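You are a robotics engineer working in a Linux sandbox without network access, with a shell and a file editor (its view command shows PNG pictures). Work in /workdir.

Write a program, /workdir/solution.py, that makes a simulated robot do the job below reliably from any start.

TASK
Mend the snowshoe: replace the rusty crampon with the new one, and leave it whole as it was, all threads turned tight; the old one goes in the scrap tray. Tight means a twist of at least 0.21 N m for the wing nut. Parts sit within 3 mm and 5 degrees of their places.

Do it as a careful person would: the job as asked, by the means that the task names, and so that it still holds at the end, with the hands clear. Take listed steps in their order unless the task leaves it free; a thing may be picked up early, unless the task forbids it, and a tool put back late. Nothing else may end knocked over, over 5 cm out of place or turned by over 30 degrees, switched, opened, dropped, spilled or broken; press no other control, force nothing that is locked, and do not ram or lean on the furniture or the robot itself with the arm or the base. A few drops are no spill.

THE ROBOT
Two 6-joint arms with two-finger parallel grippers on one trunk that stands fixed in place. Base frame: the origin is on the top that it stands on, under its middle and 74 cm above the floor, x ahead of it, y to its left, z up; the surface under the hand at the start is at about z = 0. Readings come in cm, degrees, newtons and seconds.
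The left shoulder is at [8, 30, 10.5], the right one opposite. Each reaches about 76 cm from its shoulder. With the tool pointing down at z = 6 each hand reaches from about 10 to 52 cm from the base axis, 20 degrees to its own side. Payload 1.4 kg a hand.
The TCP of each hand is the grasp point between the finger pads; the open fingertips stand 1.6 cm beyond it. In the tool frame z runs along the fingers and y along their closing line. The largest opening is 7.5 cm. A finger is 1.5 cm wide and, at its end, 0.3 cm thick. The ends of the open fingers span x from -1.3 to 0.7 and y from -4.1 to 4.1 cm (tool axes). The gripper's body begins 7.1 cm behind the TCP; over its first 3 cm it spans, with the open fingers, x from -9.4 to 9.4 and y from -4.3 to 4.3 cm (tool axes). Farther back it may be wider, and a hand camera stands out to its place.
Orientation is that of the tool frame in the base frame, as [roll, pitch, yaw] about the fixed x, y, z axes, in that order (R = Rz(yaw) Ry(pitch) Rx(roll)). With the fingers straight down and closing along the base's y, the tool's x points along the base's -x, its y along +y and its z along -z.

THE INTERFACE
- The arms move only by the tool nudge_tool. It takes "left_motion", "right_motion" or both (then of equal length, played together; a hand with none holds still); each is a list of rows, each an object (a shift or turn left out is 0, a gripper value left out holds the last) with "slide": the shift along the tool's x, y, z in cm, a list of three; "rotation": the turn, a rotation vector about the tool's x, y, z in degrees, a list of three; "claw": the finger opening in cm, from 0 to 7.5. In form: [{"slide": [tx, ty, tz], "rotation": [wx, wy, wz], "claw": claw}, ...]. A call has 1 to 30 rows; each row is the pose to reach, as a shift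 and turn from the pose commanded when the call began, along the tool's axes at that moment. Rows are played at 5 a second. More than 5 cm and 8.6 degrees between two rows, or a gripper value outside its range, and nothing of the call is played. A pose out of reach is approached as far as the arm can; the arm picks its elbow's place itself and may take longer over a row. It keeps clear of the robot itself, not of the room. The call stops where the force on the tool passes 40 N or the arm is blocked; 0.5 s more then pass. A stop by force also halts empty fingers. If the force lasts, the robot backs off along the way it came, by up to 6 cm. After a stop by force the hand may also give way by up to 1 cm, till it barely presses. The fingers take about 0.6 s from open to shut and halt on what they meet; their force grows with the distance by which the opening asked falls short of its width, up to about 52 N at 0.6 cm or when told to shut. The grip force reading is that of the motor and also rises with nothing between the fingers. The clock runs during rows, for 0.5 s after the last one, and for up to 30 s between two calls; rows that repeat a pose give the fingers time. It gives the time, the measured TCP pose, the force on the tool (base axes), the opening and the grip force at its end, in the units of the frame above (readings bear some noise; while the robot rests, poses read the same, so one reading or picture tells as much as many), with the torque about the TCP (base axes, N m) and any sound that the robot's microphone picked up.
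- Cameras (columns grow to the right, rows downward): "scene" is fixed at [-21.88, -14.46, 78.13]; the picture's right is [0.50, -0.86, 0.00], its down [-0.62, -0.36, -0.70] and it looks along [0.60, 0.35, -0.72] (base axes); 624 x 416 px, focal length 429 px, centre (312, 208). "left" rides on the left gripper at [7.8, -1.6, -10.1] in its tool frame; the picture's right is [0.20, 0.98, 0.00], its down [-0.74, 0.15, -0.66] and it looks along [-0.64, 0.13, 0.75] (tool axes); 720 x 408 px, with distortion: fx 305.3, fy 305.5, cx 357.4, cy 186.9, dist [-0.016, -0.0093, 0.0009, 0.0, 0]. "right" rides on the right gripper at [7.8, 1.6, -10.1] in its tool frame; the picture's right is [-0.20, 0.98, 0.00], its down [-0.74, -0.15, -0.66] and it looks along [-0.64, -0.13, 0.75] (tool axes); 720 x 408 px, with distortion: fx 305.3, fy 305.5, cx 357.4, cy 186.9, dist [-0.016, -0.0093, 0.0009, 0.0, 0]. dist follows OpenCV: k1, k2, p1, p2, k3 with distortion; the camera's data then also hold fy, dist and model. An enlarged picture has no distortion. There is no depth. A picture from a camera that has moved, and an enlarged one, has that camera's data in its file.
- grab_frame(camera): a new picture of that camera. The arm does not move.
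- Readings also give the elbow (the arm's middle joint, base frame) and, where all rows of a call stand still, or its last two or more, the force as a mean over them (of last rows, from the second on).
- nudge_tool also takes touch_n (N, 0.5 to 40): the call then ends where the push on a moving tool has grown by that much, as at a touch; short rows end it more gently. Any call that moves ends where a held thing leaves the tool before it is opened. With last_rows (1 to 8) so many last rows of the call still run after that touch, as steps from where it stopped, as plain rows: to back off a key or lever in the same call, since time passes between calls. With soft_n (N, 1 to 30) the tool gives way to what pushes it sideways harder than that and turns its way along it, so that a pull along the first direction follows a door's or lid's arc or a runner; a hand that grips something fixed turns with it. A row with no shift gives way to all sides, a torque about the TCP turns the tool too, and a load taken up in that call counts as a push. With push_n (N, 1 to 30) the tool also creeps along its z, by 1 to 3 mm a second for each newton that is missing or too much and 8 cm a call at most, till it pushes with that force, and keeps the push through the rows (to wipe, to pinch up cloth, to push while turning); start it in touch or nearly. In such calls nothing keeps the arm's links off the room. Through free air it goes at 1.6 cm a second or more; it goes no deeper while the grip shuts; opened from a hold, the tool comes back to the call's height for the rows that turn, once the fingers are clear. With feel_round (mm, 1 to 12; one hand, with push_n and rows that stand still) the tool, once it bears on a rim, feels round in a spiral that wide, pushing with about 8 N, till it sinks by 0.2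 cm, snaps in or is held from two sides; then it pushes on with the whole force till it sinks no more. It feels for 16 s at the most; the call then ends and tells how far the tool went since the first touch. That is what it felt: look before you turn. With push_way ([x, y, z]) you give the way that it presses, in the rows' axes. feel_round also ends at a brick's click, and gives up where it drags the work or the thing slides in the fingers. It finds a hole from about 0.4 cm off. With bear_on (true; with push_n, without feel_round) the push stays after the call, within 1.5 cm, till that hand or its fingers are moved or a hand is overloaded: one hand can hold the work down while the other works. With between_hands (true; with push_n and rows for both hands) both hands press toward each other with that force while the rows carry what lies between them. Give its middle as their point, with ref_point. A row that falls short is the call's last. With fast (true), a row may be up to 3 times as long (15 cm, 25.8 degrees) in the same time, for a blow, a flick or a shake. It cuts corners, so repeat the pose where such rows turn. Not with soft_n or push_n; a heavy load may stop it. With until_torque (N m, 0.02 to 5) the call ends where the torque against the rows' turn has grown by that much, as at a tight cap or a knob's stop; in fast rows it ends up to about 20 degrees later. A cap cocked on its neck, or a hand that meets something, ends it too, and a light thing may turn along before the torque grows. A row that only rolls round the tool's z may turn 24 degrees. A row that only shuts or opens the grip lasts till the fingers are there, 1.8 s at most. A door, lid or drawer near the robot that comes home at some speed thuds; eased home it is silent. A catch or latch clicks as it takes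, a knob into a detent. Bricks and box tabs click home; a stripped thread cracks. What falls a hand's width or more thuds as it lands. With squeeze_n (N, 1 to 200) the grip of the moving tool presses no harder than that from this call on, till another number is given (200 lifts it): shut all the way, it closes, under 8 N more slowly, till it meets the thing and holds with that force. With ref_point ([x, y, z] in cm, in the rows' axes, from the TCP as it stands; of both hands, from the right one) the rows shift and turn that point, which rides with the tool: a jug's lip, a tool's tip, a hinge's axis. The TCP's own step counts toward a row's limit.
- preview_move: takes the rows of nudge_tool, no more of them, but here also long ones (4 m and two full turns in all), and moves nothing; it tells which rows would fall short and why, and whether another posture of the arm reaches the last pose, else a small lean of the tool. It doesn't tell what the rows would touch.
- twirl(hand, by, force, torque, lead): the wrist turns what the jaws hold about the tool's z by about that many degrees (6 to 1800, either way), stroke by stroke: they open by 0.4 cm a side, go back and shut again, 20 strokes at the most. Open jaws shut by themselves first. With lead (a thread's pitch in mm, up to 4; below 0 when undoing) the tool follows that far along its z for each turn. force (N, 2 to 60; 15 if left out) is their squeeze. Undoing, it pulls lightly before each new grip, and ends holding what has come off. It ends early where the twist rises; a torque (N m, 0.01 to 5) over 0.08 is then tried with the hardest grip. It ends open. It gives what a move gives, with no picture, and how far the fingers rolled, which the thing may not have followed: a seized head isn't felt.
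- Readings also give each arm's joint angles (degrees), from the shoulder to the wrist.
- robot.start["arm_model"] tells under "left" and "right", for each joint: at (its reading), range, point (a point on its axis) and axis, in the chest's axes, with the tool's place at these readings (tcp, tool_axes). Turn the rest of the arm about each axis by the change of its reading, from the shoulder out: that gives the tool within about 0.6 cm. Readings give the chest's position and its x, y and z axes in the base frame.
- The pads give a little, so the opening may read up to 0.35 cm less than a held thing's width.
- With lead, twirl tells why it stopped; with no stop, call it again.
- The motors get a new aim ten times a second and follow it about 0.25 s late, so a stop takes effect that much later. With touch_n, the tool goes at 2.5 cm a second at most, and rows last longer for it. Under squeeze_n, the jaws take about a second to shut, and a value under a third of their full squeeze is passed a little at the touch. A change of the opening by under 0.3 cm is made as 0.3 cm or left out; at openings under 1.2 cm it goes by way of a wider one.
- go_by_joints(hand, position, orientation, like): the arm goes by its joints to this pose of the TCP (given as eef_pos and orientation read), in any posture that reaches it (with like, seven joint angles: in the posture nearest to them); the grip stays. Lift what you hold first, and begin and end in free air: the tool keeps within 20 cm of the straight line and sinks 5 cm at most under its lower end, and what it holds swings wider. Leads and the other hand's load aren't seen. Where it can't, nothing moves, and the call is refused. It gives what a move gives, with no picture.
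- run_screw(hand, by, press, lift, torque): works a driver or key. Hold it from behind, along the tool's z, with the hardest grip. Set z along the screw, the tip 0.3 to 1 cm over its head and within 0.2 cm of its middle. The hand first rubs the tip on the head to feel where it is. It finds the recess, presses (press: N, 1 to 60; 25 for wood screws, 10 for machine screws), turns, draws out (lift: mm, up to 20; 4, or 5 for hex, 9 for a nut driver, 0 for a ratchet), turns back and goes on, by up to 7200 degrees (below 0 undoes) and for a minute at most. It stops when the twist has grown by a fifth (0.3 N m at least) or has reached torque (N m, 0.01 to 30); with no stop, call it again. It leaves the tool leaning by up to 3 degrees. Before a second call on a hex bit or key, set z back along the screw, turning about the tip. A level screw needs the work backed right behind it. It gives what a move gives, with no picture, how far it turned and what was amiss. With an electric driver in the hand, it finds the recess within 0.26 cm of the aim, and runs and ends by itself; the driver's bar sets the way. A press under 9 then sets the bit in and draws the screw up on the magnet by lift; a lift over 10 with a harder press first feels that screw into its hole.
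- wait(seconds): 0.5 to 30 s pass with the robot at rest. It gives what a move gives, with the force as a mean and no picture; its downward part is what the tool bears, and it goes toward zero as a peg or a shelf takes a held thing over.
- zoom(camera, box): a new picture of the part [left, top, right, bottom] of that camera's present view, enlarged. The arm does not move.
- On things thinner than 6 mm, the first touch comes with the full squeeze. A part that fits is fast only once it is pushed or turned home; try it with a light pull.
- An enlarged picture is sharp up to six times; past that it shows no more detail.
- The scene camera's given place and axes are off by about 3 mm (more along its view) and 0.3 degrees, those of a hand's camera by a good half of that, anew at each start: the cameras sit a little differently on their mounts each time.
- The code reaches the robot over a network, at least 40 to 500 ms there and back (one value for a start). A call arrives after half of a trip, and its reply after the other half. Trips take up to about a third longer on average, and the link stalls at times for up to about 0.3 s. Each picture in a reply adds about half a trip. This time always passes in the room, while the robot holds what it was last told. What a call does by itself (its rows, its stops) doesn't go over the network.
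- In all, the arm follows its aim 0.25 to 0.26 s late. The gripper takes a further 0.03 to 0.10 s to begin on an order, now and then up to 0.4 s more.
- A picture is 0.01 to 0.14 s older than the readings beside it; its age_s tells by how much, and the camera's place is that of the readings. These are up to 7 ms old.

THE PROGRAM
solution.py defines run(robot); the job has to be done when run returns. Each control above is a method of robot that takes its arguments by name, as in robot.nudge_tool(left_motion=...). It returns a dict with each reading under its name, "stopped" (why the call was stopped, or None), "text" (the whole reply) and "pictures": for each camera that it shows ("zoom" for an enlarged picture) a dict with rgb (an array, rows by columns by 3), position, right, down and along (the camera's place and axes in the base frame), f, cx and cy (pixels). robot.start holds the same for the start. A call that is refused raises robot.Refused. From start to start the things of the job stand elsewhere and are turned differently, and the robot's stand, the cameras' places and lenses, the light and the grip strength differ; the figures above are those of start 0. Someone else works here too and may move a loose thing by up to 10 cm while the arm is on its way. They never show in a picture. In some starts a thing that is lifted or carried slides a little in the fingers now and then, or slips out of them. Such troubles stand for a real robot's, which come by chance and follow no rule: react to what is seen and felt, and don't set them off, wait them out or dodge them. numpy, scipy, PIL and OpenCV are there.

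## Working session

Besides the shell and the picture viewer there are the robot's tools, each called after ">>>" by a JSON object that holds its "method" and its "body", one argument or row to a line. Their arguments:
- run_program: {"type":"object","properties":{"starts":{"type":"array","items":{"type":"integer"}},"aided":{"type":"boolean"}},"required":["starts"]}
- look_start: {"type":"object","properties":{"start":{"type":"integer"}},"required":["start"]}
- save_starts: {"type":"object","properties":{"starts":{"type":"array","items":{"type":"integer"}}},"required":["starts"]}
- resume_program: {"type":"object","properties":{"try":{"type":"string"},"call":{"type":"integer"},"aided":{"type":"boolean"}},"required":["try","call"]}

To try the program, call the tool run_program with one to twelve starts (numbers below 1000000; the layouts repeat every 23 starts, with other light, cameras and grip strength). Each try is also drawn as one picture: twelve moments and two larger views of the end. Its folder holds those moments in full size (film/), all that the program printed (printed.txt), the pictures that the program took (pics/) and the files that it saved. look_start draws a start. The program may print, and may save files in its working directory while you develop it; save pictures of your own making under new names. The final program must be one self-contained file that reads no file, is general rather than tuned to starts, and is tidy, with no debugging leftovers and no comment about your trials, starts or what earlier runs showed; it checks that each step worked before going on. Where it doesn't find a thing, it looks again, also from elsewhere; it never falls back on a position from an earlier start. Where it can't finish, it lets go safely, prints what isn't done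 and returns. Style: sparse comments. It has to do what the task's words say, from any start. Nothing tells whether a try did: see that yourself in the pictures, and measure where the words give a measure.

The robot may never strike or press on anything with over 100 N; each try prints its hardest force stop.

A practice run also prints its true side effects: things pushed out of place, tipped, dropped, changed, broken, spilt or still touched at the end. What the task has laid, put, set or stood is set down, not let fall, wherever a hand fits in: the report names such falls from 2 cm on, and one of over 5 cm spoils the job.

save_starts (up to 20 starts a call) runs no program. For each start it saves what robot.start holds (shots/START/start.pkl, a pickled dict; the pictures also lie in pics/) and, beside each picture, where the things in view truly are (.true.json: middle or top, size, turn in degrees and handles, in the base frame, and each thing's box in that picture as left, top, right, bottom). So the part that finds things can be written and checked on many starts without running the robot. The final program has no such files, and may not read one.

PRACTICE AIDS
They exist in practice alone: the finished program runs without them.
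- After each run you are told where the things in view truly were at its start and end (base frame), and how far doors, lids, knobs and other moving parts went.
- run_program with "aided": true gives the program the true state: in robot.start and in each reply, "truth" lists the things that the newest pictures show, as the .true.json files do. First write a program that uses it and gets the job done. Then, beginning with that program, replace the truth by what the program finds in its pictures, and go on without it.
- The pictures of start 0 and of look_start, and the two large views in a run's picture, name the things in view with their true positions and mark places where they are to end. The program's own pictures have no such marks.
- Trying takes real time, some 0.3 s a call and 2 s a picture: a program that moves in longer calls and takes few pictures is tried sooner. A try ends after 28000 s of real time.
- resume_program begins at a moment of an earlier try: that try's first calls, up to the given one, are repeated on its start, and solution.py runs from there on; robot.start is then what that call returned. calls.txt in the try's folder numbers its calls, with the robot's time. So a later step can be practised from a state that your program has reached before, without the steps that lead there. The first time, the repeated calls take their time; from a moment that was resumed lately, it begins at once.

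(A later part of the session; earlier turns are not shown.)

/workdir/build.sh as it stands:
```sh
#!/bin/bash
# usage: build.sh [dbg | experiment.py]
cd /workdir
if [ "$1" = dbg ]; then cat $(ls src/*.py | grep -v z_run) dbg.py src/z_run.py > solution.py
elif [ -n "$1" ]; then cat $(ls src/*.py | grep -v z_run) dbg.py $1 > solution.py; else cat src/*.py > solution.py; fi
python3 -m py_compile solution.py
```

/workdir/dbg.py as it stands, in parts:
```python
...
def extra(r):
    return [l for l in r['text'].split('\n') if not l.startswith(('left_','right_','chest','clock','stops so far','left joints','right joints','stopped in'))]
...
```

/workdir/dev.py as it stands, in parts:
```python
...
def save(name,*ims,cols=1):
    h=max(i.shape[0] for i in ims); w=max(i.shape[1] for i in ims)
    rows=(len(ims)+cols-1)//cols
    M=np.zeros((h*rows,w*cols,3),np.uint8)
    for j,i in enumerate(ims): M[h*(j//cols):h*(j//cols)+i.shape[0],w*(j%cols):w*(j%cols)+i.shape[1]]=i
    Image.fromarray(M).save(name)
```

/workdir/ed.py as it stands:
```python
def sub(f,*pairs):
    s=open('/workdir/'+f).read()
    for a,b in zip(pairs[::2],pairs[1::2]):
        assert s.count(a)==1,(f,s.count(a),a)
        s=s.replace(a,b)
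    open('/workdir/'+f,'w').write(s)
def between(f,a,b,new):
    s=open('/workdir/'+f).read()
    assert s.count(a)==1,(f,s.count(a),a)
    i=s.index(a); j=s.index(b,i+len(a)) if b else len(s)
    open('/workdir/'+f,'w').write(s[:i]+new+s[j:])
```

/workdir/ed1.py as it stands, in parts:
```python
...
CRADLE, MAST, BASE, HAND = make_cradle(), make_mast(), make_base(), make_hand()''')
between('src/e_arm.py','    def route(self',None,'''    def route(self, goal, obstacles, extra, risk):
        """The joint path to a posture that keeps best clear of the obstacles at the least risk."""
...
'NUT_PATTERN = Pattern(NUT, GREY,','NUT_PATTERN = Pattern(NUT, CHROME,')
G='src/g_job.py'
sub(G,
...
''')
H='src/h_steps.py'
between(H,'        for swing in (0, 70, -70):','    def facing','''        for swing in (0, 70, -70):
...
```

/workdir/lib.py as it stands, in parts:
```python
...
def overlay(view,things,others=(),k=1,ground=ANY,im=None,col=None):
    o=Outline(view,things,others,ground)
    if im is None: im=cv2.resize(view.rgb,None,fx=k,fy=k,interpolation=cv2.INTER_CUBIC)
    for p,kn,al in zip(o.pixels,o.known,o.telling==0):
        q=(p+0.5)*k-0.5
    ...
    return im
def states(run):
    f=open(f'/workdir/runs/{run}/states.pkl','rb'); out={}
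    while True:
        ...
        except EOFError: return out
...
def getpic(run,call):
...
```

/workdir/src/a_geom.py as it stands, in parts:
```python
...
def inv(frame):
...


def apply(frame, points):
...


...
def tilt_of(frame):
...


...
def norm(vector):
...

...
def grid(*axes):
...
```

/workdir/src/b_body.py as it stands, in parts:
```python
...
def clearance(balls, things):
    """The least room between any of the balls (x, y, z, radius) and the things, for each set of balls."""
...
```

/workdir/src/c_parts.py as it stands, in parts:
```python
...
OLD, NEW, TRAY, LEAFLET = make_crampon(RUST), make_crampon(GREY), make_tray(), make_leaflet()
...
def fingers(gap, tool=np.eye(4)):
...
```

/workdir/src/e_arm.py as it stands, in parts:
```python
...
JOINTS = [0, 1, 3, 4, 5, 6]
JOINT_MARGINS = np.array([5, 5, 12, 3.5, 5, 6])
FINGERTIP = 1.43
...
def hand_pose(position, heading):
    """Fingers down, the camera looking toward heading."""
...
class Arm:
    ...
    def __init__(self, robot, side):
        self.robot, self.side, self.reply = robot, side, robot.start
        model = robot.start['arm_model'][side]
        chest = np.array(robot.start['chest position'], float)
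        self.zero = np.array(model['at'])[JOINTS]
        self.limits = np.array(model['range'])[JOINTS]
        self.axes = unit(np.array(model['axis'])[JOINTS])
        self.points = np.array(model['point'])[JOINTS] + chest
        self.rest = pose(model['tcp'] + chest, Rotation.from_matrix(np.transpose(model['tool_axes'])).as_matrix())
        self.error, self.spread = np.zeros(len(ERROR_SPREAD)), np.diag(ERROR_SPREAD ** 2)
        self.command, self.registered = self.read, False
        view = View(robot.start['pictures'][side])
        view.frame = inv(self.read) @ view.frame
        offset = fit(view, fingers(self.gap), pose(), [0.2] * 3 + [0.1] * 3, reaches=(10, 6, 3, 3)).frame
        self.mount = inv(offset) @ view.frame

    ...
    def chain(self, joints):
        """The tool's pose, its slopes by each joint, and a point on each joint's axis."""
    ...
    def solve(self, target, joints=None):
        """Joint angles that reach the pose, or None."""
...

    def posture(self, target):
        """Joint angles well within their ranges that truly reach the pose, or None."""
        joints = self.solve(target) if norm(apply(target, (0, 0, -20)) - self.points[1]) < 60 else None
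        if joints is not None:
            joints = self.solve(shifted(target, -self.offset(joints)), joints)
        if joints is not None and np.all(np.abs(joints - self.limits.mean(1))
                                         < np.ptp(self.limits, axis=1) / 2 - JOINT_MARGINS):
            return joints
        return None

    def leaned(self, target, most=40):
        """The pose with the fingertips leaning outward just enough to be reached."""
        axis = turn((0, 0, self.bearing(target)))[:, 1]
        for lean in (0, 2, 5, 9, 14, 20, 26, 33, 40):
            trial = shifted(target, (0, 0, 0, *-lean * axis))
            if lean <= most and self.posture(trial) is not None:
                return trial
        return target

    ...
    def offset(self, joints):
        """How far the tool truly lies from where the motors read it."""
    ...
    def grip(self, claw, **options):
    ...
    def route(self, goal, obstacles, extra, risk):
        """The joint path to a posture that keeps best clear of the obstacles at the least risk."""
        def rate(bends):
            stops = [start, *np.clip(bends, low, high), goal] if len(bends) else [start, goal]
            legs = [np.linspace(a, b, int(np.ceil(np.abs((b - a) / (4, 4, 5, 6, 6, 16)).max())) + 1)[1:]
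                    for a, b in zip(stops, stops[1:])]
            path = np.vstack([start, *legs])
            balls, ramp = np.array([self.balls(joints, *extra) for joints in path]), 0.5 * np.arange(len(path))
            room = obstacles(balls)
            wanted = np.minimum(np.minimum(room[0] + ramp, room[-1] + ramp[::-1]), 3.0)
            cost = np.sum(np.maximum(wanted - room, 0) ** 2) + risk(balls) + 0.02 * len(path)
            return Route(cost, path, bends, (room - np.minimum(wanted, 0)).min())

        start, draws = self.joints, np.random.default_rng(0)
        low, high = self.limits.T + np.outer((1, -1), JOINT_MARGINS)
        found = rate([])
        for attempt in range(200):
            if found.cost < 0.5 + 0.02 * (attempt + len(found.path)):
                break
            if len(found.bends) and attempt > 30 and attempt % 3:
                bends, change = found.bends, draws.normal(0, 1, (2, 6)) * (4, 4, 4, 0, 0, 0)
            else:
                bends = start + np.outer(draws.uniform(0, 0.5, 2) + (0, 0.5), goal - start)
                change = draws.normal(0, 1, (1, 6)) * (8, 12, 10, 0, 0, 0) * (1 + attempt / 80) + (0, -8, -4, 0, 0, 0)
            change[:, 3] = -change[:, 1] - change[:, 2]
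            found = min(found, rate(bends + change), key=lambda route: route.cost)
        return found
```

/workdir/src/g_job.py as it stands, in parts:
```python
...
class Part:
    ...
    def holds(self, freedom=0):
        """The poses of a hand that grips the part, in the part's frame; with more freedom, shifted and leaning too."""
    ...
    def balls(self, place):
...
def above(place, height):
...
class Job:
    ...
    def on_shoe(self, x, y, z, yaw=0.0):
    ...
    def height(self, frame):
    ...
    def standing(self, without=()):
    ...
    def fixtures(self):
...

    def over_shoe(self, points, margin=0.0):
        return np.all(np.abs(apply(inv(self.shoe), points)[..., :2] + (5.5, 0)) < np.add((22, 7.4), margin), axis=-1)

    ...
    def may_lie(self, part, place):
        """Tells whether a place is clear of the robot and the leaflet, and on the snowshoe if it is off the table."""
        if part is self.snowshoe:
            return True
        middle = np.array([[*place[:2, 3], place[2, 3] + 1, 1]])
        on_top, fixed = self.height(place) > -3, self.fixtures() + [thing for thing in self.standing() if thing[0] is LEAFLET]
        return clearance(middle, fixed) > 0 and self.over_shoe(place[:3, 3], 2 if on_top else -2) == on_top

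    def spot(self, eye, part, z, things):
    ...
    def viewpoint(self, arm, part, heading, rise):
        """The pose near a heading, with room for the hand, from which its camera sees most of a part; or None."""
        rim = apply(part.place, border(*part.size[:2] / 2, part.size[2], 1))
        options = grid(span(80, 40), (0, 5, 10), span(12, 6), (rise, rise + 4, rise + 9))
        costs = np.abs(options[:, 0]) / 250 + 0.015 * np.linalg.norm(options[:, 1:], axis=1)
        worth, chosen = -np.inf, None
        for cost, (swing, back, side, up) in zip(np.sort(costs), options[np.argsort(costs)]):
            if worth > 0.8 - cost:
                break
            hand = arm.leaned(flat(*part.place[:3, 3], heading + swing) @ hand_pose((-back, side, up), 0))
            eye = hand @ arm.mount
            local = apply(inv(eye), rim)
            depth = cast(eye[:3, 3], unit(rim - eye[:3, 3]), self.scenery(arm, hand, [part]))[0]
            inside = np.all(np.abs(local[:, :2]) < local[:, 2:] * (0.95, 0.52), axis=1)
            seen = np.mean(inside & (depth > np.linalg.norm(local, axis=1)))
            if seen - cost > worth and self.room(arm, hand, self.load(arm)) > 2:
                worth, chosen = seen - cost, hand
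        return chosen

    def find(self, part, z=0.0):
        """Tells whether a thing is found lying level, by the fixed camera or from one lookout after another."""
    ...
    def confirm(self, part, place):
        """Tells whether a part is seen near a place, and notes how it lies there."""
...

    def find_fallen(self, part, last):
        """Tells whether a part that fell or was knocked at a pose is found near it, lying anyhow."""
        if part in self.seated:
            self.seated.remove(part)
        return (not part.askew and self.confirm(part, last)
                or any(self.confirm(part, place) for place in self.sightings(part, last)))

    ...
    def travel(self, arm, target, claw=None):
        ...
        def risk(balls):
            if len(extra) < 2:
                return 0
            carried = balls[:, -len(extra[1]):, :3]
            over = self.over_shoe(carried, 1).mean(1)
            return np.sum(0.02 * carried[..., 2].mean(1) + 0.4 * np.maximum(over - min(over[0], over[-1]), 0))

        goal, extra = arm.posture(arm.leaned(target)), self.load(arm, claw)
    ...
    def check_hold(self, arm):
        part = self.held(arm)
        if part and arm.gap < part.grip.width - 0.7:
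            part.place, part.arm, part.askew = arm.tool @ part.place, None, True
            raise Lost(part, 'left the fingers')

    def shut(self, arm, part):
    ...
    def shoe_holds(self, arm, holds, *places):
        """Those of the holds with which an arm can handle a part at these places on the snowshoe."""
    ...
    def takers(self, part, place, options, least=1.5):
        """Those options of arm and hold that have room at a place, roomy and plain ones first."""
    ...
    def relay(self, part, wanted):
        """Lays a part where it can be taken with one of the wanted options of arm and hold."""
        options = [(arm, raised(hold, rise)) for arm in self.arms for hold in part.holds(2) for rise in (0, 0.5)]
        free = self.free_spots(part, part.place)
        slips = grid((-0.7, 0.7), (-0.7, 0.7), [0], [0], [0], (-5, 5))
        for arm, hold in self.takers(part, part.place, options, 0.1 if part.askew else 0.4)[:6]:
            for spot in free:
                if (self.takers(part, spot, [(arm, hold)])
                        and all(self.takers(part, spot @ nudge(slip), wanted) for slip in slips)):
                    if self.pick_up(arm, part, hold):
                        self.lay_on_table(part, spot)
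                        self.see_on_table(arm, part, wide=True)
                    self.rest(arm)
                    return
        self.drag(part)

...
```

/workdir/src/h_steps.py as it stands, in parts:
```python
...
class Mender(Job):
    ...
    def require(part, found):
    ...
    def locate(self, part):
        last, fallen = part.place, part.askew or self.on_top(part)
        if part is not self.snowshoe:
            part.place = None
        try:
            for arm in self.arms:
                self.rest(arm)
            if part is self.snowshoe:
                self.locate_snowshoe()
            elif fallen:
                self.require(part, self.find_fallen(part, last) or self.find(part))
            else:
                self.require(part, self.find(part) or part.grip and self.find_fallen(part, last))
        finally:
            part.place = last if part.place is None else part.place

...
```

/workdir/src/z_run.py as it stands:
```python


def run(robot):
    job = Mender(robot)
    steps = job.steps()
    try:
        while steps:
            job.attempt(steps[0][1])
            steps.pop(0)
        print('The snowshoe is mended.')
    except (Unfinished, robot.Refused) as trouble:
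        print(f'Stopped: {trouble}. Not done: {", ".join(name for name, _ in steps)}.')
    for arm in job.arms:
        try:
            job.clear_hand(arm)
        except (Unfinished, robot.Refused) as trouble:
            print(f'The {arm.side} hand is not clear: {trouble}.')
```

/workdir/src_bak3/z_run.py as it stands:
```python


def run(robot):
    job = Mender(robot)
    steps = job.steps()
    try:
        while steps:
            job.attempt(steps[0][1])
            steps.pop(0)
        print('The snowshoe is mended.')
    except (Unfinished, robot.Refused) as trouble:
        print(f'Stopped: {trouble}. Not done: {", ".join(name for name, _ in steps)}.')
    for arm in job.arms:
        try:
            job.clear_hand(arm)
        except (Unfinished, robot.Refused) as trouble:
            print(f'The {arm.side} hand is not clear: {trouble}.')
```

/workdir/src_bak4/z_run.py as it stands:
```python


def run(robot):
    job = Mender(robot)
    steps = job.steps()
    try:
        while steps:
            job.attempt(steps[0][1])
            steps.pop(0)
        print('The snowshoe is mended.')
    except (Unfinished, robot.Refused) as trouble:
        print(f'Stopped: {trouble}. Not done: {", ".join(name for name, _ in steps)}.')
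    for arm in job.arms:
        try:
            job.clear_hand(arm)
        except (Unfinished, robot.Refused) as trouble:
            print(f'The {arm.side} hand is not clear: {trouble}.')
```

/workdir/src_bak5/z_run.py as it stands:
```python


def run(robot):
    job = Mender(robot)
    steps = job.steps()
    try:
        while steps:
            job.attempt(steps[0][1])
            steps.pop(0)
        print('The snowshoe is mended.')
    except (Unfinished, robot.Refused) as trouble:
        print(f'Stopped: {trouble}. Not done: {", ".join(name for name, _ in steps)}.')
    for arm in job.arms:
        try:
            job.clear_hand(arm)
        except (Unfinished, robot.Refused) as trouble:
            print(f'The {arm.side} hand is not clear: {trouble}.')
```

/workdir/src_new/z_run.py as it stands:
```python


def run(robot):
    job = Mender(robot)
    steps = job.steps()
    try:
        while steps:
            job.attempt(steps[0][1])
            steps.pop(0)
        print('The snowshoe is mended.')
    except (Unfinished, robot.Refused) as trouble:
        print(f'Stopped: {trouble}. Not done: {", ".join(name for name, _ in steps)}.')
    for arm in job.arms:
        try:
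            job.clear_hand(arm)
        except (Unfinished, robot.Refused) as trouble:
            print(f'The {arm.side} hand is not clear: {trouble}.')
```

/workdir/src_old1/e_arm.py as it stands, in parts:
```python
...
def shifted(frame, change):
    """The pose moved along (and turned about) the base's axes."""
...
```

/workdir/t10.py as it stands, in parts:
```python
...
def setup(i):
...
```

```bash
cd /workdir && cat > t41.py <<'EOF'
from t10 import *
def give(A,q): return np.linalg.norm(np.linalg.inv(A.chain(q)[1])[:,:3],axis=1)
for i in range(23):
    J=setup(i); A=J.left; out=[]
    for z in (1.5,4.5):
        q=A.solve(hand_pose(J.on_shoe(0,0,z)[:3,3],0)); out+= [q[[2,3]].round(0),give(A,q)[[2,3]].round(1)]
    opts=[(a,h) for a in J.arms for h in J.shoe_holds(a,J.new.holds(1),J.shoe)]
    for a,h in J.takers(J.new,J.new.place,opts)[:1]:
        for z in (0,3.5):
            T=a.leaned(above(J.new.place,z)@h); q=a.solve(T); out+=['|',round(180-tilt_of(T)),q[[2,3]].round(0),give(a,q)[[2,3]].round(1)]
    print(i,*out)
EOF
python3 t41.py
```

```text
0 [93. 70.] [3.5 2.3] [87. 77.] [3.7 2.4] | 0 [60. 71.] [5.6 3.1] | 0 [53. 79.] [6.7 3.6]
1 [96. 70.] [3.4 2.3] [90. 77.] [3.6 2.3] | 0 [64. 69.] [5.2 3. ] | 0 [57. 77.] [6.  3.3]
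2 [84. 73.] [3.9 2.4] [77. 80.] [4.3 2.6] | 12 [100.  45.] [3.2 2.3] | 12 [95. 52.] [3.4 2.3]
3 [96. 70.] [3.4 2.3] [90. 77.] [3.6 2.3]
4 [84. 73.] [3.9 2.4] [77. 80.] [4.3 2.6] | 12 [135.  55.] [2.6 2.7] | 12 [129.  64.] [2.6 2.6]
5 [96. 70.] [3.4 2.3] [90. 77.] [3.6 2.3] | 0 [48. 77.] [7.7 4.1] | 2 [44. 81.] [8.6 4.5]
6 [96. 70.] [3.4 2.3] [89. 77.] [3.6 2.3]
7 [93. 71.] [3.5 2.3] [87. 77.] [3.7 2.4] | 0 [49. 76.] [7.3 3.9] | 2 [46. 80.] [8.  4.2]
8 [106.  68.] [3.1 2.3] [100.  75.] [3.3 2.3] | 0 [101.  55.] [3.2 2.3] | 0 [96. 63.] [3.4 2.3]
9 [93. 70.] [3.5 2.3] [87. 77.] [3.7 2.4] | 12 [64. 75.] [5.2 3. ] | 12 [58. 83.] [5.9 3.3]
10 [96. 70.] [3.4 2.3] [89. 77.] [3.6 2.3]
11 [84. 73.] [3.9 2.4] [77. 80.] [4.2 2.5]
12 [95. 70.] [3.4 2.3] [89. 77.] [3.6 2.4]
13 [102.  69.] [3.2 2.3] [95. 76.] [3.4 2.3] | 0 [103.  54.] [3.2 2.3] | 0 [98. 62.] [3.3 2.3]
14 [83. 73.] [3.9 2.4] [77. 80.] [4.3 2.6] | 12 [103.  57.] [3.2 2.3] | 12 [97. 64.] [3.3 2.3]
15 [93. 70.] [3.5 2.3] [87. 77.] [3.7 2.4]
16 [96. 70.] [3.4 2.3] [90. 77.] [3.6 2.3] | 0 [44. 79.] [8.6 4.6] | 2 [39. 83.] [10.   5.2]
17 [93. 70.] [3.5 2.3] [87. 77.] [3.7 2.4] | 12 [93. 48.] [3.5 2.3] | 12 [88. 55.] [3.7 2.4]
18 [84. 73.] [3.9 2.4] [77. 80.] [4.2 2.5]
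19 [102.  69.] [3.2 2.3] [95. 76.] [3.4 2.3] | 0 [125.  50.] [2.7 2.4] | 0 [120.  58.] [2.8 2.4]
20 [96. 70.] [3.4 2.3] [89. 77.] [3.6 2.3] | 0 [140.  51.] [2.5 2.8] | 0 [134.  60.] [2.6 2.6]
21 [96. 70.] [3.4 2.3] [90. 77.] [3.6 2.3] | 0 [64. 69.] [5.2 2.9] | 0 [57. 77.] [6.  3.3]
22 [84. 73.] [3.9 2.4] [77. 80.] [4.3 2.6] | 12 [37. 73.] [10.9  5.7] | 14 [33. 77.] [13.4  7. ]
```

```bash
cd /workdir && cat > p1.py <<'EOF'
from ed import *
sub('src/e_arm.py','JOINT_MARGINS = np.array([5, 5, 12, 3.5, 5, 6])','JOINT_MARGINS = np.array([(5, -5), (5, -5), (42, -12), (3.5, -3.5), (5, -5), (6, -6)])')
sub('src/e_arm.py',"self.limits = np.array(model['range'])[JOINTS]","self.limits = np.array(model['range'])[JOINTS] + JOINT_MARGINS")
between('src/e_arm.py','''    def posture(self, target):''','''    def leaned(''','''    def posture(self, target):
        """Joint angles that truly reach the pose, or None. Read and true, they lie well within their ranges."""
        true = self.solve(target) if norm(apply(target, (0, 0, -20)) - self.points[1]) < 60 else None
        read = None if true is None else self.solve(shifted(target, -self.offset(true)), true)
        if read is None:
            return None
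        per_cm = np.linalg.norm(np.linalg.pinv(self.chain(read)[1])[:, :3], axis=1)
        spare = np.ptp(self.limits, axis=1) / 2 - np.abs([read, true] - self.limits.mean(1))
        return read if np.all(spare > np.maximum(per_cm - 3, 0) * 1.5) else None

''')
sub('src/e_arm.py',"low, high = self.limits.T + np.outer((1, -1), JOINT_MARGINS)\n        found","found")
sub('src/e_arm.py',"np.clip(bends, low, high)","np.clip(bends, *self.limits.T)")
sub('src/g_job.py',"""            part.place, part.arm, part.askew = arm.tool @ part.place, None, True
""","""            part.place, part.arm, part.askew = arm.tool @ part.place, None, True
            arm.grip(2)
""")
sub('src/g_job.py',"""            carried = balls[:, -len(extra[1]):, :3]
            over = self.over_shoe(carried, 1).mean(1)
            return np.sum(0.02 * carried[..., 2].mean(1) + 0.4 * np.maximum(over - min(over[0], over[-1]), 0))
""","""            carried = balls[:, -len(extra[1]):]
            cramped = np.clip(2.5 - clearance(carried * (1, 1, 0, 0), self.walls()) / 4, 0, 1.5)
            bad = self.over_shoe(carried[..., :3], 1).mean(1) + cramped
            return np.sum(0.02 * carried[..., 2].mean(1) + 0.4 * np.maximum(bad - min(bad[0], bad[-1]), 0))
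""")
sub('src/g_job.py',"""    def over_shoe(self""","""    def walls(self):
        return [thing for thing in self.standing() if thing[0] is LEAFLET]

    def over_shoe(self""")
sub('src/g_job.py',"""        middle = np.array([[*place[:2, 3], place[2, 3] + 1, 1]])
        on_top, fixed = self.height(place) > -3, self.fixtures() + [thing for thing in self.standing() if thing[0] is LEAFLET]
        return clearance(middle, fixed) > 0 and self.over_shoe(place[:3, 3], 2 if on_top else -2) == on_top
""","""        middle, on_top = np.array([[*place[:2, 3], place[2, 3] + 1, 1]]), self.height(place) > -3
        return (clearance(middle, self.fixtures() + self.walls()) > 0
                and self.over_shoe(place[:3, 3], 2 if on_top else -2) == on_top)
""")
sub('src/h_steps.py',"""            elif fallen:
                self.require(part, self.find_fallen(part, last) or self.find(part))
            else:
                self.require(part, self.find(part) or part.grip and self.find_fallen(part, last))
""","""            elif not part.grip:
                self.require(part, self.find(part))
            elif fallen:
                self.require(part, self.find_fallen(part, last) or self.find_loose(part))
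            else:
                self.require(part, self.find_loose(part) or self.find_fallen(part, last))
""")
sub('src/g_job.py',"""    def find_fallen(self""","""    def find_loose(self, part):
        \"\"\"Tells whether a part is found on the table, and looks closely at which way up it lies.\"\"\"
        found = self.find(part)
        place = part.place
        if found and not self.confirm(part, place):
            part.place = place
        return found

    def find_fallen(self""")
EOF
python3 p1.py && grep -n "limits" src/*.py dbg.py && ./build.sh dbg && python3 t10.py 2>&1 | cut -c1-230
```

```text
src/e_arm.py:56:        self.limits = np.array(model['range'])[JOINTS] + JOINT_MARGINS
src/e_arm.py:123:        spare = np.ptp(self.limits, axis=1) / 2 - np.abs([read, true] - self.limits.mean(1))
src/e_arm.py:237:            stops = [start, *np.clip(bends, *self.limits.T), goal] if len(bends) else [start, goal]
0 [21.  -9.7] -108 ([('l', 0, 0, 1.25)], 2.4) 0.2
    tray [63.9 35.7] lean 26 floor 0.4 room 2.9 2.1 seen 0.73 t 2.3 dh -78 vp [15.57 -1.22 15.  ] lean 33 [(14, np.float64(2.3), np.float64(5.7), np.float64(15.8)), (5, np.float64(1.1), np.float64(11.2), np.float64(12.3))] 9.2
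1 [29.9 -4. ] -19 ([('l', 0, 0, 1.25)], 1.9) 0.2
    tray [22.5 60.8] lean 0 floor 0.4 room 2.4 2.4 seen 0.73 t 0.2 dh 0 vp [ 10. -12.  15.] lean 0 [(29, np.float64(2.3), np.float64(11.1), np.float64(13.4)), (6, np.float64(2.7), np.float64(1.7), np.float64(12.5))] 6.0
2 [ 42.1 -17.7] 178 ([('r', 180, 0, 2.5)], 2.2, [26.0, -16.0], 180, [('l', 0, 0, 0.0), ('l', 0, 0, 1.25)]) 4.3
    tray [34.9 53.4] lean 0 floor 0.4 room 2.0 2.0 seen 0.71 t 0.2 dh 0 vp [ 5. 12. 15.] lean 9 [(17, np.float64(2.2), np.float64(6.7), np.float64(15.1)), (8, np.float64(2.2), np.float64(3.4), np.float64(13.2))] 5.4
3 [ 39.3 -15. ] 159 ([('r', 180, 0, 0.0)], 2.3, [34.0, -10.0], 160, [('l', 180, 12, 0.0), ('l', 180, 12, 1.25)]) 2.7
    tray [35.3 59.6] lean 0 floor 0.4 room 2.3 2.2 seen 0.57 t 1.3 dh 1 vp [-5.  6. 20.] lean 20 [(23, np.float64(2.3), np.float64(14.5), np.float64(18.5)), (8, np.float64(2.3), np.float64(3.0), np.float64(17.8))] 6.8
4 [ 27.2 -26.8] -63 ([('r', 0, 0, 0.0)], 3.0, [24.0, -16.0], -60, []) 5.0
    tray [35.1 49.5] lean 0 floor 0.4 room 2.5 2.5 seen 0.70 t 0.2 dh 0 vp [ 5. 12. 11.] lean 0 [(17, np.float64(2.1), np.float64(8.1), np.float64(14.2)), (9, np.float64(2.1), np.float64(4.1), np.float64(13.3))] 5.6
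5 [27.9 -9.1] -45 ([('l', 0, 0, -1.25)], 2.6) 0.2
    tray [30.1 62.6] lean 0 floor 0.4 room 1.8 1.8 seen 0.75 t 0.2 dh 1 vp [ 5. 12. 15.] lean 14 [(17, np.float64(2.3), np.float64(8.4), np.float64(16.3)), (5, np.float64(1.0), np.float64(6.8), np.float64(12.1))] 7.0
6 [ 15.8 -16.1] 55 ([('r', 0, 0, 0.0)], 1.0, [18.0, -20.0], 100, [('r', 180, 0, 0.0), ('r', 180, 0, -1.25)]) 2.9
    tray [56.  32.3] lean 14 floor 0.4 room 2.4 2.4 seen 0.82 t 0.7 dh 5 vp [ 9.84 12.13 20.  ] lean 33 [(13, np.float64(2.3), np.float64(9.3), np.float64(18.7)), (5, np.float64(0.9), np.float64(7.4), np.float64(16.2))] 8.3
7 [ 21.  -13.9] 168 ([('l', 180, 0, 1.25)], 2.7) 0.2
    tray [60.7 43.4] lean 26 floor 0.4 room 2.6 2.6 seen 0.68 t 1.3 dh 1 vp [10.07 11.94 15.  ] lean 26 [(13, np.float64(2.2), np.float64(7.7), np.float64(15.3)), (4, np.float64(1.0), np.float64(5.4), np.float64(12.0))] 8.8
8 [15.3 -4.2] -157 ([('l', 0, 0, 0.0)], 2.1) 0.3
    tray [48.1 50.2] lean 5 floor 0.4 room 2.2 2.2 seen 0.75 t 0.5 dh -0 vp [ 10. -12.  15.] lean 9 [(23, np.float64(2.3), np.float64(9.6), np.float64(14.1)), (5, np.float64(1.1), np.float64(2.9), np.float64(12.2))] 7.1
9 [ 11.5 -10.6] 155 ([('l', 180, 12, 0.0)], 2.3) 0.3
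    tray [50.6 47.7] lean 0 floor 0.4 room 1.7 1.7 seen 0.79 t 1.6 dh 39 vp [-10.88  -4.19  20.  ] lean 33 [(19, np.float64(2.3), np.float64(11.9), np.float64(18.7)), (4, np.float64(1.0), np.float64(3.5), np.float64(15.3))] 8.6
10 [  9.4 -13.3] 131 ([('r', 0, 0, 0.0)], 1.4, [18.0, -20.0], 120, [('r', 180, 0, 0.0), ('r', 180, 0, -1.25)]) 3.1
    tray [58.8 28.4] lean 9 floor 0.4 room 2.1 2.1 seen 0.62 t 2.1 dh 40 vp [ 8.64 -9.71 11.  ] lean 0 [(15, np.float64(2.2), np.float64(10.3), np.float64(14.2)), (3, np.float64(1.1), np.float64(1.5), np.float64(8.2))] 7.4
11 [ 33.  -22.2] -15 ([('r', 0, 0, 0.0)], 3.0, [24.0, -14.0], -20, [('l', 0, 12, 0.0), ('l', 0, 12, -1.25)]) 7.9
    tray [28.6 50.9] lean 0 floor 0.4 room 4.0 3.4 seen 0.57 t 1.1 dh 0 vp [-5. 12. 15.] lean 5 [(20, np.float64(2.3), np.float64(15.3), np.float64(18.0)), (12, np.float64(2.3), np.float64(3.6), np.float64(13.1))] 7.6
12 [  9.  -14.5] 84 ([('l', 180, 24, 0.0)], 2.2, [16.0, -16.0], 120, [('l', 180, 12, -1.25), ('l', 180, 12, 0.0)]) 3.6
    tray [60.4 35. ] lean 20 floor 0.4 room 2.8 2.5 seen 0.62 t 1.6 dh 0 vp [14.2  -6.51 15.  ] lean 5 [(18, np.float64(2.3), np.float64(7.8), np.float64(14.6)), (5, np.float64(1.1), np.float64(8.9), np.float64(12.0))] 9.9
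13 [14.9 -0.4] 72 ([('l', 180, 0, 0.0)], 3.0) 0.3
    tray [59. 46.] lean 14 floor 0.4 room 1.1 0.2 seen 0.77 t 1.7 dh 39 vp [-4.28 -9.04 20.  ] lean 40 [(14, np.float64(2.3), np.float64(11.8), np.float64(18.8)), (5, np.float64(0.9), np.float64(5.4), np.float64(16.4))] 10.5
14 [ 39.3 -18.3] 106 ([('r', 0, 0, 0.0)], 3.0, [24.0, -16.0], 40, [('l', 0, 0, 0.0), ('l', 0, 0, -1.25)]) 9.9
    tray [26.8 50. ] lean 0 floor 0.4 room 3.7 3.4 seen 0.75 t 0.1 dh 0 vp [ 5. 12. 11.] lean 0 [(19, np.float64(2.3), np.float64(12.9), np.float64(15.6)), (6, np.float64(2.4), np.float64(1.4), np.float64(8.6))] 4.8
15 [ 8.9 -4.8] -127 ([('l', 0, 12, -2.5)], 0.8, [10.0, -8.0], -120, [('l', 0, 0, -1.25), ('l', 0, 12, 0.0)]) 2.8
    tray [62.5 40.3] lean 20 floor 0.4 room 2.4 2.4 seen 0.86 t 1.2 dh 38 vp [-4.2  -9.08 20.  ] lean 40 [(15, np.float64(2.3), np.float64(10.8), np.float64(18.8)), (5, np.float64(0.9), np.float64(10.8), np.float64(16.4))] 9.9
16 [33.3 -7.7] 141 ([('l', 180, 12, -1.25)], 2.3) 0.2
    tray [36.5 63.3] lean 0 floor 0.4 room 2.6 2.6 seen 0.79 t 0.3 dh -0 vp [ 10. -12.  15.] lean 5 [(25, np.float64(2.3), np.float64(11.1), np.float64(15.0)), (7, np.float64(1.1), np.float64(6.7), np.float64(12.7))] 8.4
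17 [11.6 -8.7] -112 ([('l', 0, 12, 0.0)], 2.6) 0.2
    tray [55.5 44.7] lean 5 floor 0.4 room 2.5 2.5 seen 0.62 t 1.9 dh 40 vp [  6.39 -11.32  11.  ] lean 0 [(16, np.float64(2.3), np.float64(8.3), np.float64(16.0)), (6, np.float64(0.9), np.float64(5.3), np.float64(9.2))] 8.3
18 [ 38.2 -17.9] 39 ([('r', 0, 0, 0.0)], 2.6, [24.0, -16.0], 40, [('l', 0, 0, 0.0), ('l', 0, 0, -1.25)]) 7.0
    tray [32.  48.8] lean 0 floor 0.4 room 3.2 3.2 seen 0.88 t 0.2 dh 0 vp [ 5. 12. 20.] lean 14 [(18, np.float64(2.3), np.float64(17.8), np.float64(18.5)), (8, np.float64(2.9), np.float64(2.7), np.float64(16.9))] 6.2
19 [14.9  4.5] -167 ([('l', 0, 0, 0.0)], 2.0) 0.2
    tray [62.  44.3] lean 33 floor 0.4 room 1.6 1.6 seen 0.88 t 1.7 dh -43 vp [ 3.76 -9.26 20.  ] lean 40 [(18, np.float64(2.3), np.float64(12.1), np.float64(18.9)), (4, np.float64(1.0), np.float64(4.6), np.float64(15.8))] 9.7
20 [ 22.6 -21.5] 127 ([('r', 180, 0, 0.0)], 3.0) 0.3
    tray [44.2 37.9] lean 0 floor 0.4 room 1.8 1.8 seen 0.77 t 0.2 dh 1 vp [ 5. 12. 15.] lean 14 [(16, np.float64(2.3), np.float64(10.3), np.float64(15.7)), (4, np.float64(2.1), np.float64(2.2), np.float64(11.6))] 5.3
21 [ 22.4 -12.2] 31 ([('l', 180, 0, 0.0)], 2.1) 0.3
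    tray [29.9 63.2] lean 0 floor 0.4 room 2.1 2.1 seen 0.73 t 0.3 dh 0 vp [ 10. -12.  15.] lean 0 [(28, np.float64(2.3), np.float64(10.8), np.float64(13.4)), (8, np.float64(1.1), np.float64(7.0), np.float64(12.9))] 9.1
22 [ 31.2 -13.9] -19 ([('r', 0, 0, 0.0)], 2.3, [24.0, -14.0], -20, [('l', 0, 12, 0.0), ('l', 0, 12, 1.25)]) 4.0
    tray [30.2 51.9] lean 0 floor 0.4 room 3.0 3.0 seen 0.73 t 0.1 dh 0 vp [ 5. 12. 11.] lean 0 [(18, np.float64(2.3), np.float64(6.9), np.float64(16.2)), (5, np.float64(2.6), np.float64(2.2), np.float64(8.9))] 5.5
```

```bash
cd /workdir && head -12 lib.py; cat $(ls src_bak5/*.py | grep -v z_run) dbg.py src_bak5/z_run.py > solution.py; python3 t10.py 0 4 7 13 15 19 2>&1 | cut -c1-130; ./build.sh dbg
```

```text
import glob
exec(''.join(open(f).read() for f in sorted(glob.glob('/workdir/src/*.py')) if not f.endswith('z_run.py')))
import json,pickle,time
from dev import load,save
np.set_printoptions(precision=2,suppress=True,linewidth=170)
def toolpose(r,h='left'):
    return pose(r[h+'_eef_pos'],Rotation.from_euler('xyz',r[h+'_orientation'],degrees=True).as_matrix())
def truth(i):
    t={}
    for c in ('scene','left','right'):
        for o in json.load(open(f'/workdir/shots/{i}/pics/000_{c}.true.json'))['things']:
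            if 'centre' in o and o['centre'] not in [q['centre'] for q in t.get(o['name'],[])]: t.setdefault(o['name'],[]).append(o)
0 [21.  -9.7] -108 ([('l', 0, 0, 1.25)], 2.4) 0.2
    tray [63.9 35.7] lean 26 floor 0.4 room 2.9 2.1 seen 0.73 t 2.6 dh -78 vp [15.57 -1.22 15.  ] lean 33 [(14, np.float64(2.3), n
4 [ 27.2 -26.8] -63 ([('r', 0, 0, 0.0)], 3.0, [24.0, -16.0], -60, []) 5.8
    tray [35.1 49.5] lean 0 floor 0.4 room 2.5 2.5 seen 0.70 t 0.2 dh 0 vp [ 5. 12. 11.] lean 0 [(17, np.float64(2.1), np.float64(
7 [ 21.  -13.9] 168 ([('l', 180, 0, 1.25)], 2.7) 0.3
    tray [60.7 43.4] lean 26 floor 0.4 room 2.6 2.6 seen 0.68 t 1.5 dh 1 vp [10.07 11.94 15.  ] lean 26 [(13, np.float64(2.2), np.
13 [14.9 -0.4] 72 ([('l', 180, 0, 0.0)], 3.0) 0.3
    tray [59. 46.] lean 14 floor 0.4 room 1.1 0.2 seen 0.77 t 1.6 dh 39 vp [-4.28 -9.04 20.  ] lean 40 [(14, np.float64(2.3), np.f
15 [ 8.9 -4.8] -127 ([('l', 0, 12, -2.5)], 0.8, [10.0, -8.0], -120, [('l', 0, 0, -1.25), ('l', 0, 12, 0.0)]) 2.6
    tray [62.5 40.3] lean 20 floor 0.4 room 2.4 2.4 seen 0.86 t 1.2 dh 38 vp [-4.2  -9.08 20.  ] lean 40 [(15, np.float64(2.3), np
19 [14.9  4.5] -167 ([('l', 0, 0, 0.0)], 2.0) 0.2
    tray [62.  44.3] lean 33 floor 0.4 room 1.6 1.6 seen 0.88 t 1.6 dh -43 vp [ 3.76 -9.26 20.  ] lean 40 [(18, np.float64(2.3), n
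```

```bash
cd /workdir && mv src src_new && cp -r src_bak5 src && python3 t10.py 0 4 7 13 15 19 2>&1 | cut -c1-130; rm -r src; mv src_new src
```

```text
0 [21.  -9.7] -108 ([('l', 0, 0, 1.25)], 2.4) 0.2
    tray [63.9 35.7] lean 14 floor 0.4 room 3.6 2.7 seen 0.45 t 1.3 dh 2 vp [-4.55 -2.06 11.  ] lean 26 [(13, np.float64(1.1), np.
4 [ 27.2 -26.8] -63 ([('r', 180, 12, 1.25)], 3.1) 0.1
    tray [35.1 49.5] lean 0 floor 0.4 room 2.5 2.5 seen 0.70 t 0.2 dh 0 vp [ 5. 12. 11.] lean 0 [(16, np.float64(2.1), np.float64(
7 [ 21.  -13.9] 168 ([('l', 180, 0, 0.0)], 3.0) 0.2
    tray [60.7 43.4] lean 20 floor 0.4 room 3.6 3.4 seen 0.62 t 1.4 dh -1 vp [  9.96 -12.03  11.  ] lean 14 [(20, np.float64(1.0),
13 [14.9 -0.4] 72 ([('l', 180, 0, 0.0)], 3.0) 0.2
    tray [59. 46.] lean 9 floor 0.4 room 1.9 0.8 seen 0.32 t 2.3 dh 3 vp [-2.47  5.47 15.  ] lean 33 [(14, np.float64(0.9), np.flo
15 [ 8.9 -4.8] -127 ([('l', 0, 12, -2.5)], 0.8, [10.0, -8.0], -120, [('l', 0, 0, -1.25), ('l', 0, 12, 0.0)]) 2.6
    tray [62.5 40.3] lean 14 floor 0.4 room 3.6 2.7 seen 0.46 t 1.3 dh 2 vp [-4.55 -2.08 11.  ] lean 26 [(16, np.float64(1.0), np.
19 [14.9  4.5] -167 ([('l', 0, 0, 0.0)], 2.0) 0.2
    tray [62.  44.3] lean 26 floor 0.4 room 1.7 1.7 seen 0.55 t 1.6 dh -2 vp [ 6.31 -9.81 11.  ] lean 20 [(17, np.float64(1.0), np
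```

```bash
cd /workdir && sed -i 's/(42, -12)/(12, -12)/' src/e_arm.py && python3 - <<'EOF'
from ed import *
sub('src/g_job.py',"slips = grid((-0.7, 0.7), (-0.7, 0.7), [0], [0], [0], (-5, 5))","slips = [np.zeros(6), *grid((-0.7, 0.7), (-0.7, 0.7), [0], [0], [0], (-5, 5))]")
EOF
python3 t10.py 0 4 5 7 13 15 16 19 20 22 2>&1 | cut -c1-130
```

```text
0 [21.  -9.7] -108 ([('l', 0, 0, 1.25)], 2.4) 0.3
    tray [63.9 35.7] lean 14 floor 0.4 room 2.7 2.7 seen 0.34 t 2.2 dh 5 vp [-1.32  5.85 15.  ] lean 40 [(11, np.float64(1.0), np.
4 [ 27.2 -26.8] -63 ([('r', 0, 0, 0.0)], 3.0, [24.0, -18.0], -60, [('l', 0, 12, 0.0), ('l', 0, 12, -1.25)]) 4.7
    tray [35.1 49.5] lean 0 floor 0.4 room 2.5 2.5 seen 0.70 t 0.2 dh 0 vp [ 5. 12. 11.] lean 0 [(17, np.float64(2.1), np.float64(
5 [27.9 -9.1] -45 ([('l', 0, 0, 0.0)], 3.0) 0.2
    tray [30.1 62.6] lean 0 floor 0.4 room 1.8 1.8 seen 0.75 t 0.2 dh 1 vp [ 5. 12. 15.] lean 14 [(17, np.float64(2.3), np.float64
7 [ 21.  -13.9] 168 ([('l', 180, 0, 0.0)], 3.0) 0.3
    tray [60.7 43.4] lean 26 floor 0.4 room 2.7 3.4 seen 0.48 t 2.2 dh -2 vp [  4.93 -12.03  11.  ] lean 26 [(19, np.float64(1.1),
13 [14.9 -0.4] 72 ([('l', 180, 0, 0.0)], 3.0) 0.2
    tray [59. 46.] lean 9 floor 0.4 room 1.9 0.8 seen 0.32 t 2.3 dh 3 vp [-2.47  5.47 15.  ] lean 33 [(14, np.float64(0.9), np.flo
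15 [ 8.9 -4.8] -127 ([('l', 0, 12, -2.5)], 0.8, [10.0, -8.0], -120, [('l', 0, 0, -1.25), ('l', 0, 12, 0.0)]) 2.8
    tray [62.5 40.3] lean 14 floor 0.4 room 3.6 2.7 seen 0.46 t 1.3 dh 2 vp [-4.55 -2.08 11.  ] lean 26 [(16, np.float64(1.0), np.
16 [33.3 -7.7] 141 ([('l', 180, 0, 1.25)], 3.0) 0.2
    tray [36.5 63.3] lean 0 floor 0.4 room 3.0 3.0 seen 0.88 t 0.5 dh 3 vp [ 4.25 15.03 20.  ] lean 26 [(17, np.float64(2.3), np.f
19 [14.9  4.5] -167 ([('l', 0, 0, 0.0)], 2.0) 0.2
    tray [62.  44.3] lean 26 floor 0.4 room 1.7 1.7 seen 0.46 t 2.2 dh -2 vp [ 5.32 10.76 11.  ] lean 26 [(16, np.float64(0.9), np
20 [ 22.6 -21.5] 127 ([('r', 180, 0, 0.0)], 3.0) 0.3
    tray [44.2 37.9] lean 0 floor 0.4 room 1.8 1.8 seen 0.77 t 0.2 dh 1 vp [ 5. 12. 15.] lean 14 [(16, np.float64(2.3), np.float64
22 [ 31.2 -13.9] -19 ([('l', 0, 12, 0.0)], 2.0) 0.2
    tray [30.2 51.9] lean 0 floor 0.4 room 3.0 3.0 seen 0.73 t 0.1 dh 0 vp [ 5. 12. 11.] lean 0 [(18, np.float64(2.3), np.float64(
```

```bash
cd /workdir && sed -i 's/options = grid(span(80, 40), (0, 5, 10), span(12, 6), (rise, rise + 4, rise + 9))/options = grid(span(80, 40), (0, 5, 10, 16), span(12, 6), (rise, rise + 4, rise + 9))/' src/g_job.py && python3 t10.py 0 6 7 9 10 12 13 15 17 19 2>&1 | grep tray | cut -c1-130
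```

```text
    tray [63.9 35.7] lean 14 floor 0.4 room 2.7 2.7 seen 0.34 t 2.4 dh 5 vp [-1.32  5.85 15.  ] lean 40 [(11, np.float64(1.0), np.
    tray [56.  32.3] lean 9 floor 0.4 room 3.4 3.2 seen 0.82 t 0.7 dh 5 vp [ 9.94 12.05 20.  ] lean 33 [(13, np.float64(2.3), np.f
    tray [60.7 43.4] lean 26 floor 0.4 room 2.7 3.4 seen 1.00 t 1.3 dh -1 vp [ 15.93 -12.09  20.  ] lean 20 [(20, np.float64(2.2),
    tray [50.6 47.7] lean 0 floor 0.4 room 3.0 3.0 seen 0.62 t 1.1 dh 0 vp [ 9.45 -8.93 15.  ] lean 2 [(18, np.float64(2.3), np.fl
    tray [58.8 28.4] lean 2 floor 0.4 room 3.6 3.3 seen 0.62 t 2.2 dh 40 vp [ 8.6  -9.75 11.  ] lean 0 [(15, np.float64(2.2), np.f
    tray [60.4 35. ] lean 14 floor 0.4 room 2.4 2.4 seen 0.57 t 2.0 dh 0 vp [12.42 -9.47 15.  ] lean 9 [(18, np.float64(2.3), np.f
    tray [59. 46.] lean 9 floor 0.4 room 1.9 0.8 seen 0.32 t 2.7 dh 3 vp [-2.47  5.47 15.  ] lean 33 [(14, np.float64(0.9), np.flo
    tray [62.5 40.3] lean 14 floor 0.4 room 3.6 2.7 seen 0.46 t 1.4 dh 2 vp [-4.55 -2.08 11.  ] lean 26 [(16, np.float64(1.0), np.
    tray [55.5 44.7] lean 2 floor 0.4 room 3.1 3.1 seen 0.54 t 1.2 dh 2 vp [-6.14  4.83 11.  ] lean 26 [(16, np.float64(1.0), np.f
    tray [62.  44.3] lean 26 floor 0.4 room 1.7 1.7 seen 0.46 t 2.6 dh -2 vp [ 5.32 10.76 11.  ] lean 26 [(16, np.float64(0.9), np
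```

```bash
cd /workdir && for d in runs/02[1-8]_*; do s=${d##*start}; echo -n "$d L$((s%23)): "; grep -A12 "see_tray" $d/log.txt 2>/dev/null | grep -E "lying|!! see_on" | awk '{printf "%s ", ($2=="!!")?"LOST":$3}'; echo; done 2>/dev/null | sort -t L -k2 -n | awk 'NF>2'
```

```text
runs/025_start276 L0: 0.68 0.76 0.83 
runs/026_start276 L0: 0.47 0.57 LOST 0.7 0.99 0.59 0.1 LOST 
runs/027_start1 L1: 0.88 0.86 
runs/023_start255 L2: 0.37 LOST 0.87 0.87 0.82 0.9 
runs/026_start278 L2: 0.85 0.9 
runs/026_start279 L3: 0.85 1.0 
runs/023_start257 L4: 0.64 0.89 
runs/023_start258 L5: 0.86 0.9 
runs/028_start5 L5: 0.82 0.9 
runs/023_start259 L6: 0.74 0.92 
runs/023_start260 L7: 0.96 0.9 
runs/028_start9 L9: 0.86 0.83 
runs/023_start265 L12: 0.88 0.87 
runs/023_start266 L13: 0.94 0.87 0.94 
runs/027_start14 L14: 0.91 0.93 
runs/028_start16 L16: 0.91 0.91 
runs/023_start272 L19: 0.36 LOST 0.75 0.66 0.82 0.3 LOST 0.75 0.55 LOST 0.72 0.57 LOST 0.78 0.77 0.84 
runs/026_start295 L19: 0.76 0.76 0.94 
runs/027_start20 L20: 0.89 0.99 0.83 
runs/028_start21 L21: 0.9 0.86 
runs/023_start275 L22: 0.87 0.79 0.89 
```

```bash
cd /workdir && grep -A14 "see_tray" runs/025_start276/log.txt | grep -E "lying" | cut -c1-80;  grep -A14 "see_tray" runs/026_start295/log.txt | grep -E "lying" | cut -c1-80; sed -n 12,60p lib.py
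```

```text
 264     lying 0.68 [65.2  35.05 -0.58 -0.26 -0.24 56.87]
 264     lying 0.76 [65.61 33.42 -1.69  0.6  -0.14 57.49]
 273     lying 0.83 [65.96 34.16  0.09  0.25 -0.06 58.61]
 247     lying 0.76 [63.63 44.24 -0.65 -0.32  0.43 14.63]
 247     lying 0.76 [63.63 44.24 -0.65 -0.34  0.42 14.64]
 256     lying 0.94 [63.67 44.06  0.31  0.08  1.03 14.73]
            if 'centre' in o and o['centre'] not in [q['centre'] for q in t.get(o['name'],[])]: t.setdefault(o['name'],[]).append(o)
    return t
def trueS(i):
    t=truth(i); o=t['snowshoe'][0]; return flat(*o['centre'][:2],7.8,o['yaw'])@pose((5.42,0,0))
def start(i): return pickle.load(open(f'/workdir/shots/{i}/start.pkl','rb'))
def overlay(view,things,others=(),k=1,ground=ANY,im=None,col=None):
    o=Outline(view,things,others,ground)
    if im is None: im=cv2.resize(view.rgb,None,fx=k,fy=k,interpolation=cv2.INTER_CUBIC)
    for p,kn,al in zip(o.pixels,o.known,o.telling==0):
        q=(p+0.5)*k-0.5
        cv2.circle(im,(int(q[0]*16),int(q[1]*16)),14,col or ((0,255,0) if kn else (255,0,255) if al else (0,255,255)),-1,cv2.LINE_AA,4)
    return im
def states(run):
    f=open(f'/workdir/runs/{run}/states.pkl','rb'); out={}
    while True:
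        try: s=pickle.load(f); out[s['call']]=s
        except EOFError: return out
def getview(run,call,st=None):
    from PIL import Image
    fs=sorted(glob.glob(f'/workdir/runs/{run}/pics/*_zoom.json'),key=lambda f:int(f.split('/')[-1].split('_')[0]))
    ss=states(run); f=fs[ss[call].get('index',sorted(ss).index(call))]
    j=json.load(open(f))
    j['rgb']=np.array(Image.open(f[:-4]+'png').convert('RGB'))
    v=View(j); v.given=v.frame
    if st is not None: v.frame,v.tool=st['frame'],st['tool']
    return v
BODY={'rusty crampon':OLD,'new crampon':NEW,'clamp bar':BAR,'wing nut':NUT,'scrap tray':TRAY,'leaflet':LEAFLET}
def things_of(st):
    S=st['shoe']
    return [(SHOE,S)]+[(STUD,S@pose((x,0,0))) for x in STUDS]+[(BODY[n],st['tool']@p if a else p) for n,p,a in st['parts'] if p is not None]
def show(run,*calls,k=1,cols=2,out='/workdir/v/a.png',plain=False):
    ss=states(run); ims=[]
    for c in calls:
        st=ss.get(c); v=getview(run,c,st)
        ims.append(overlay(v,things_of(st),fingers(st['gap'],st['tool']),k) if st and not plain else cv2.resize(v.rgb,None,fx=k,fy=k))
    save(out,*ims,cols=cols)
class Bot: pass
def survey_data(run):
    D=pickle.load(open(f'/workdir/runs/{run}/survey.pkl','rb')); r=Bot(); r.start=D['start']; J=Job(r); out=[]
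    for d in D['data']:
        F=d['frame']
        v=View(dict(f=d['f'],cx=d['centre'][0],cy=d['centre'][1],rgb=cv2.imdecode(d['png'],1),right=F[:3,0],down=F[:3,1],along=F[:3,2],position=F[:3,3]))
        v.tool,v.tag,v.eye,v.arms=d['tool'],d['tag'],d['eye'],d['arms']; out.append(v)
    return J,{k:np.array(x) for k,x in D['truth'].items() if k!='key'},out
def restore(J,v):
    for A in (J.left,J.right):
        s=v.arms[A.side]; A.reply,A.error,A.spread,A.mount=s['reply'],s['error'].copy(),s['spread'].copy(),s['mount']
    return {'left':J.left,'right':J.right,None:None}[v.eye]
def prepared(run):
```

```bash
cd /workdir && cat > t42.py <<'EOF'
from lib import *
ims=[]
for run,c in (('025_start276',264),('026_start295',247),('025_start276',273),('026_start295',256)):
    st=states(run)[c]; v=getpic(run,c)
    T=[p for n,p,a in st['parts'] if n=='scrap tray'][0]
    ims.append(overlay(v,[(TRAY,T)],fingers(st['gap'],st['tool']),1))
save('v/a.png',*ims,cols=2)
EOF
python3 t42.py
```

```text
(no output)
```

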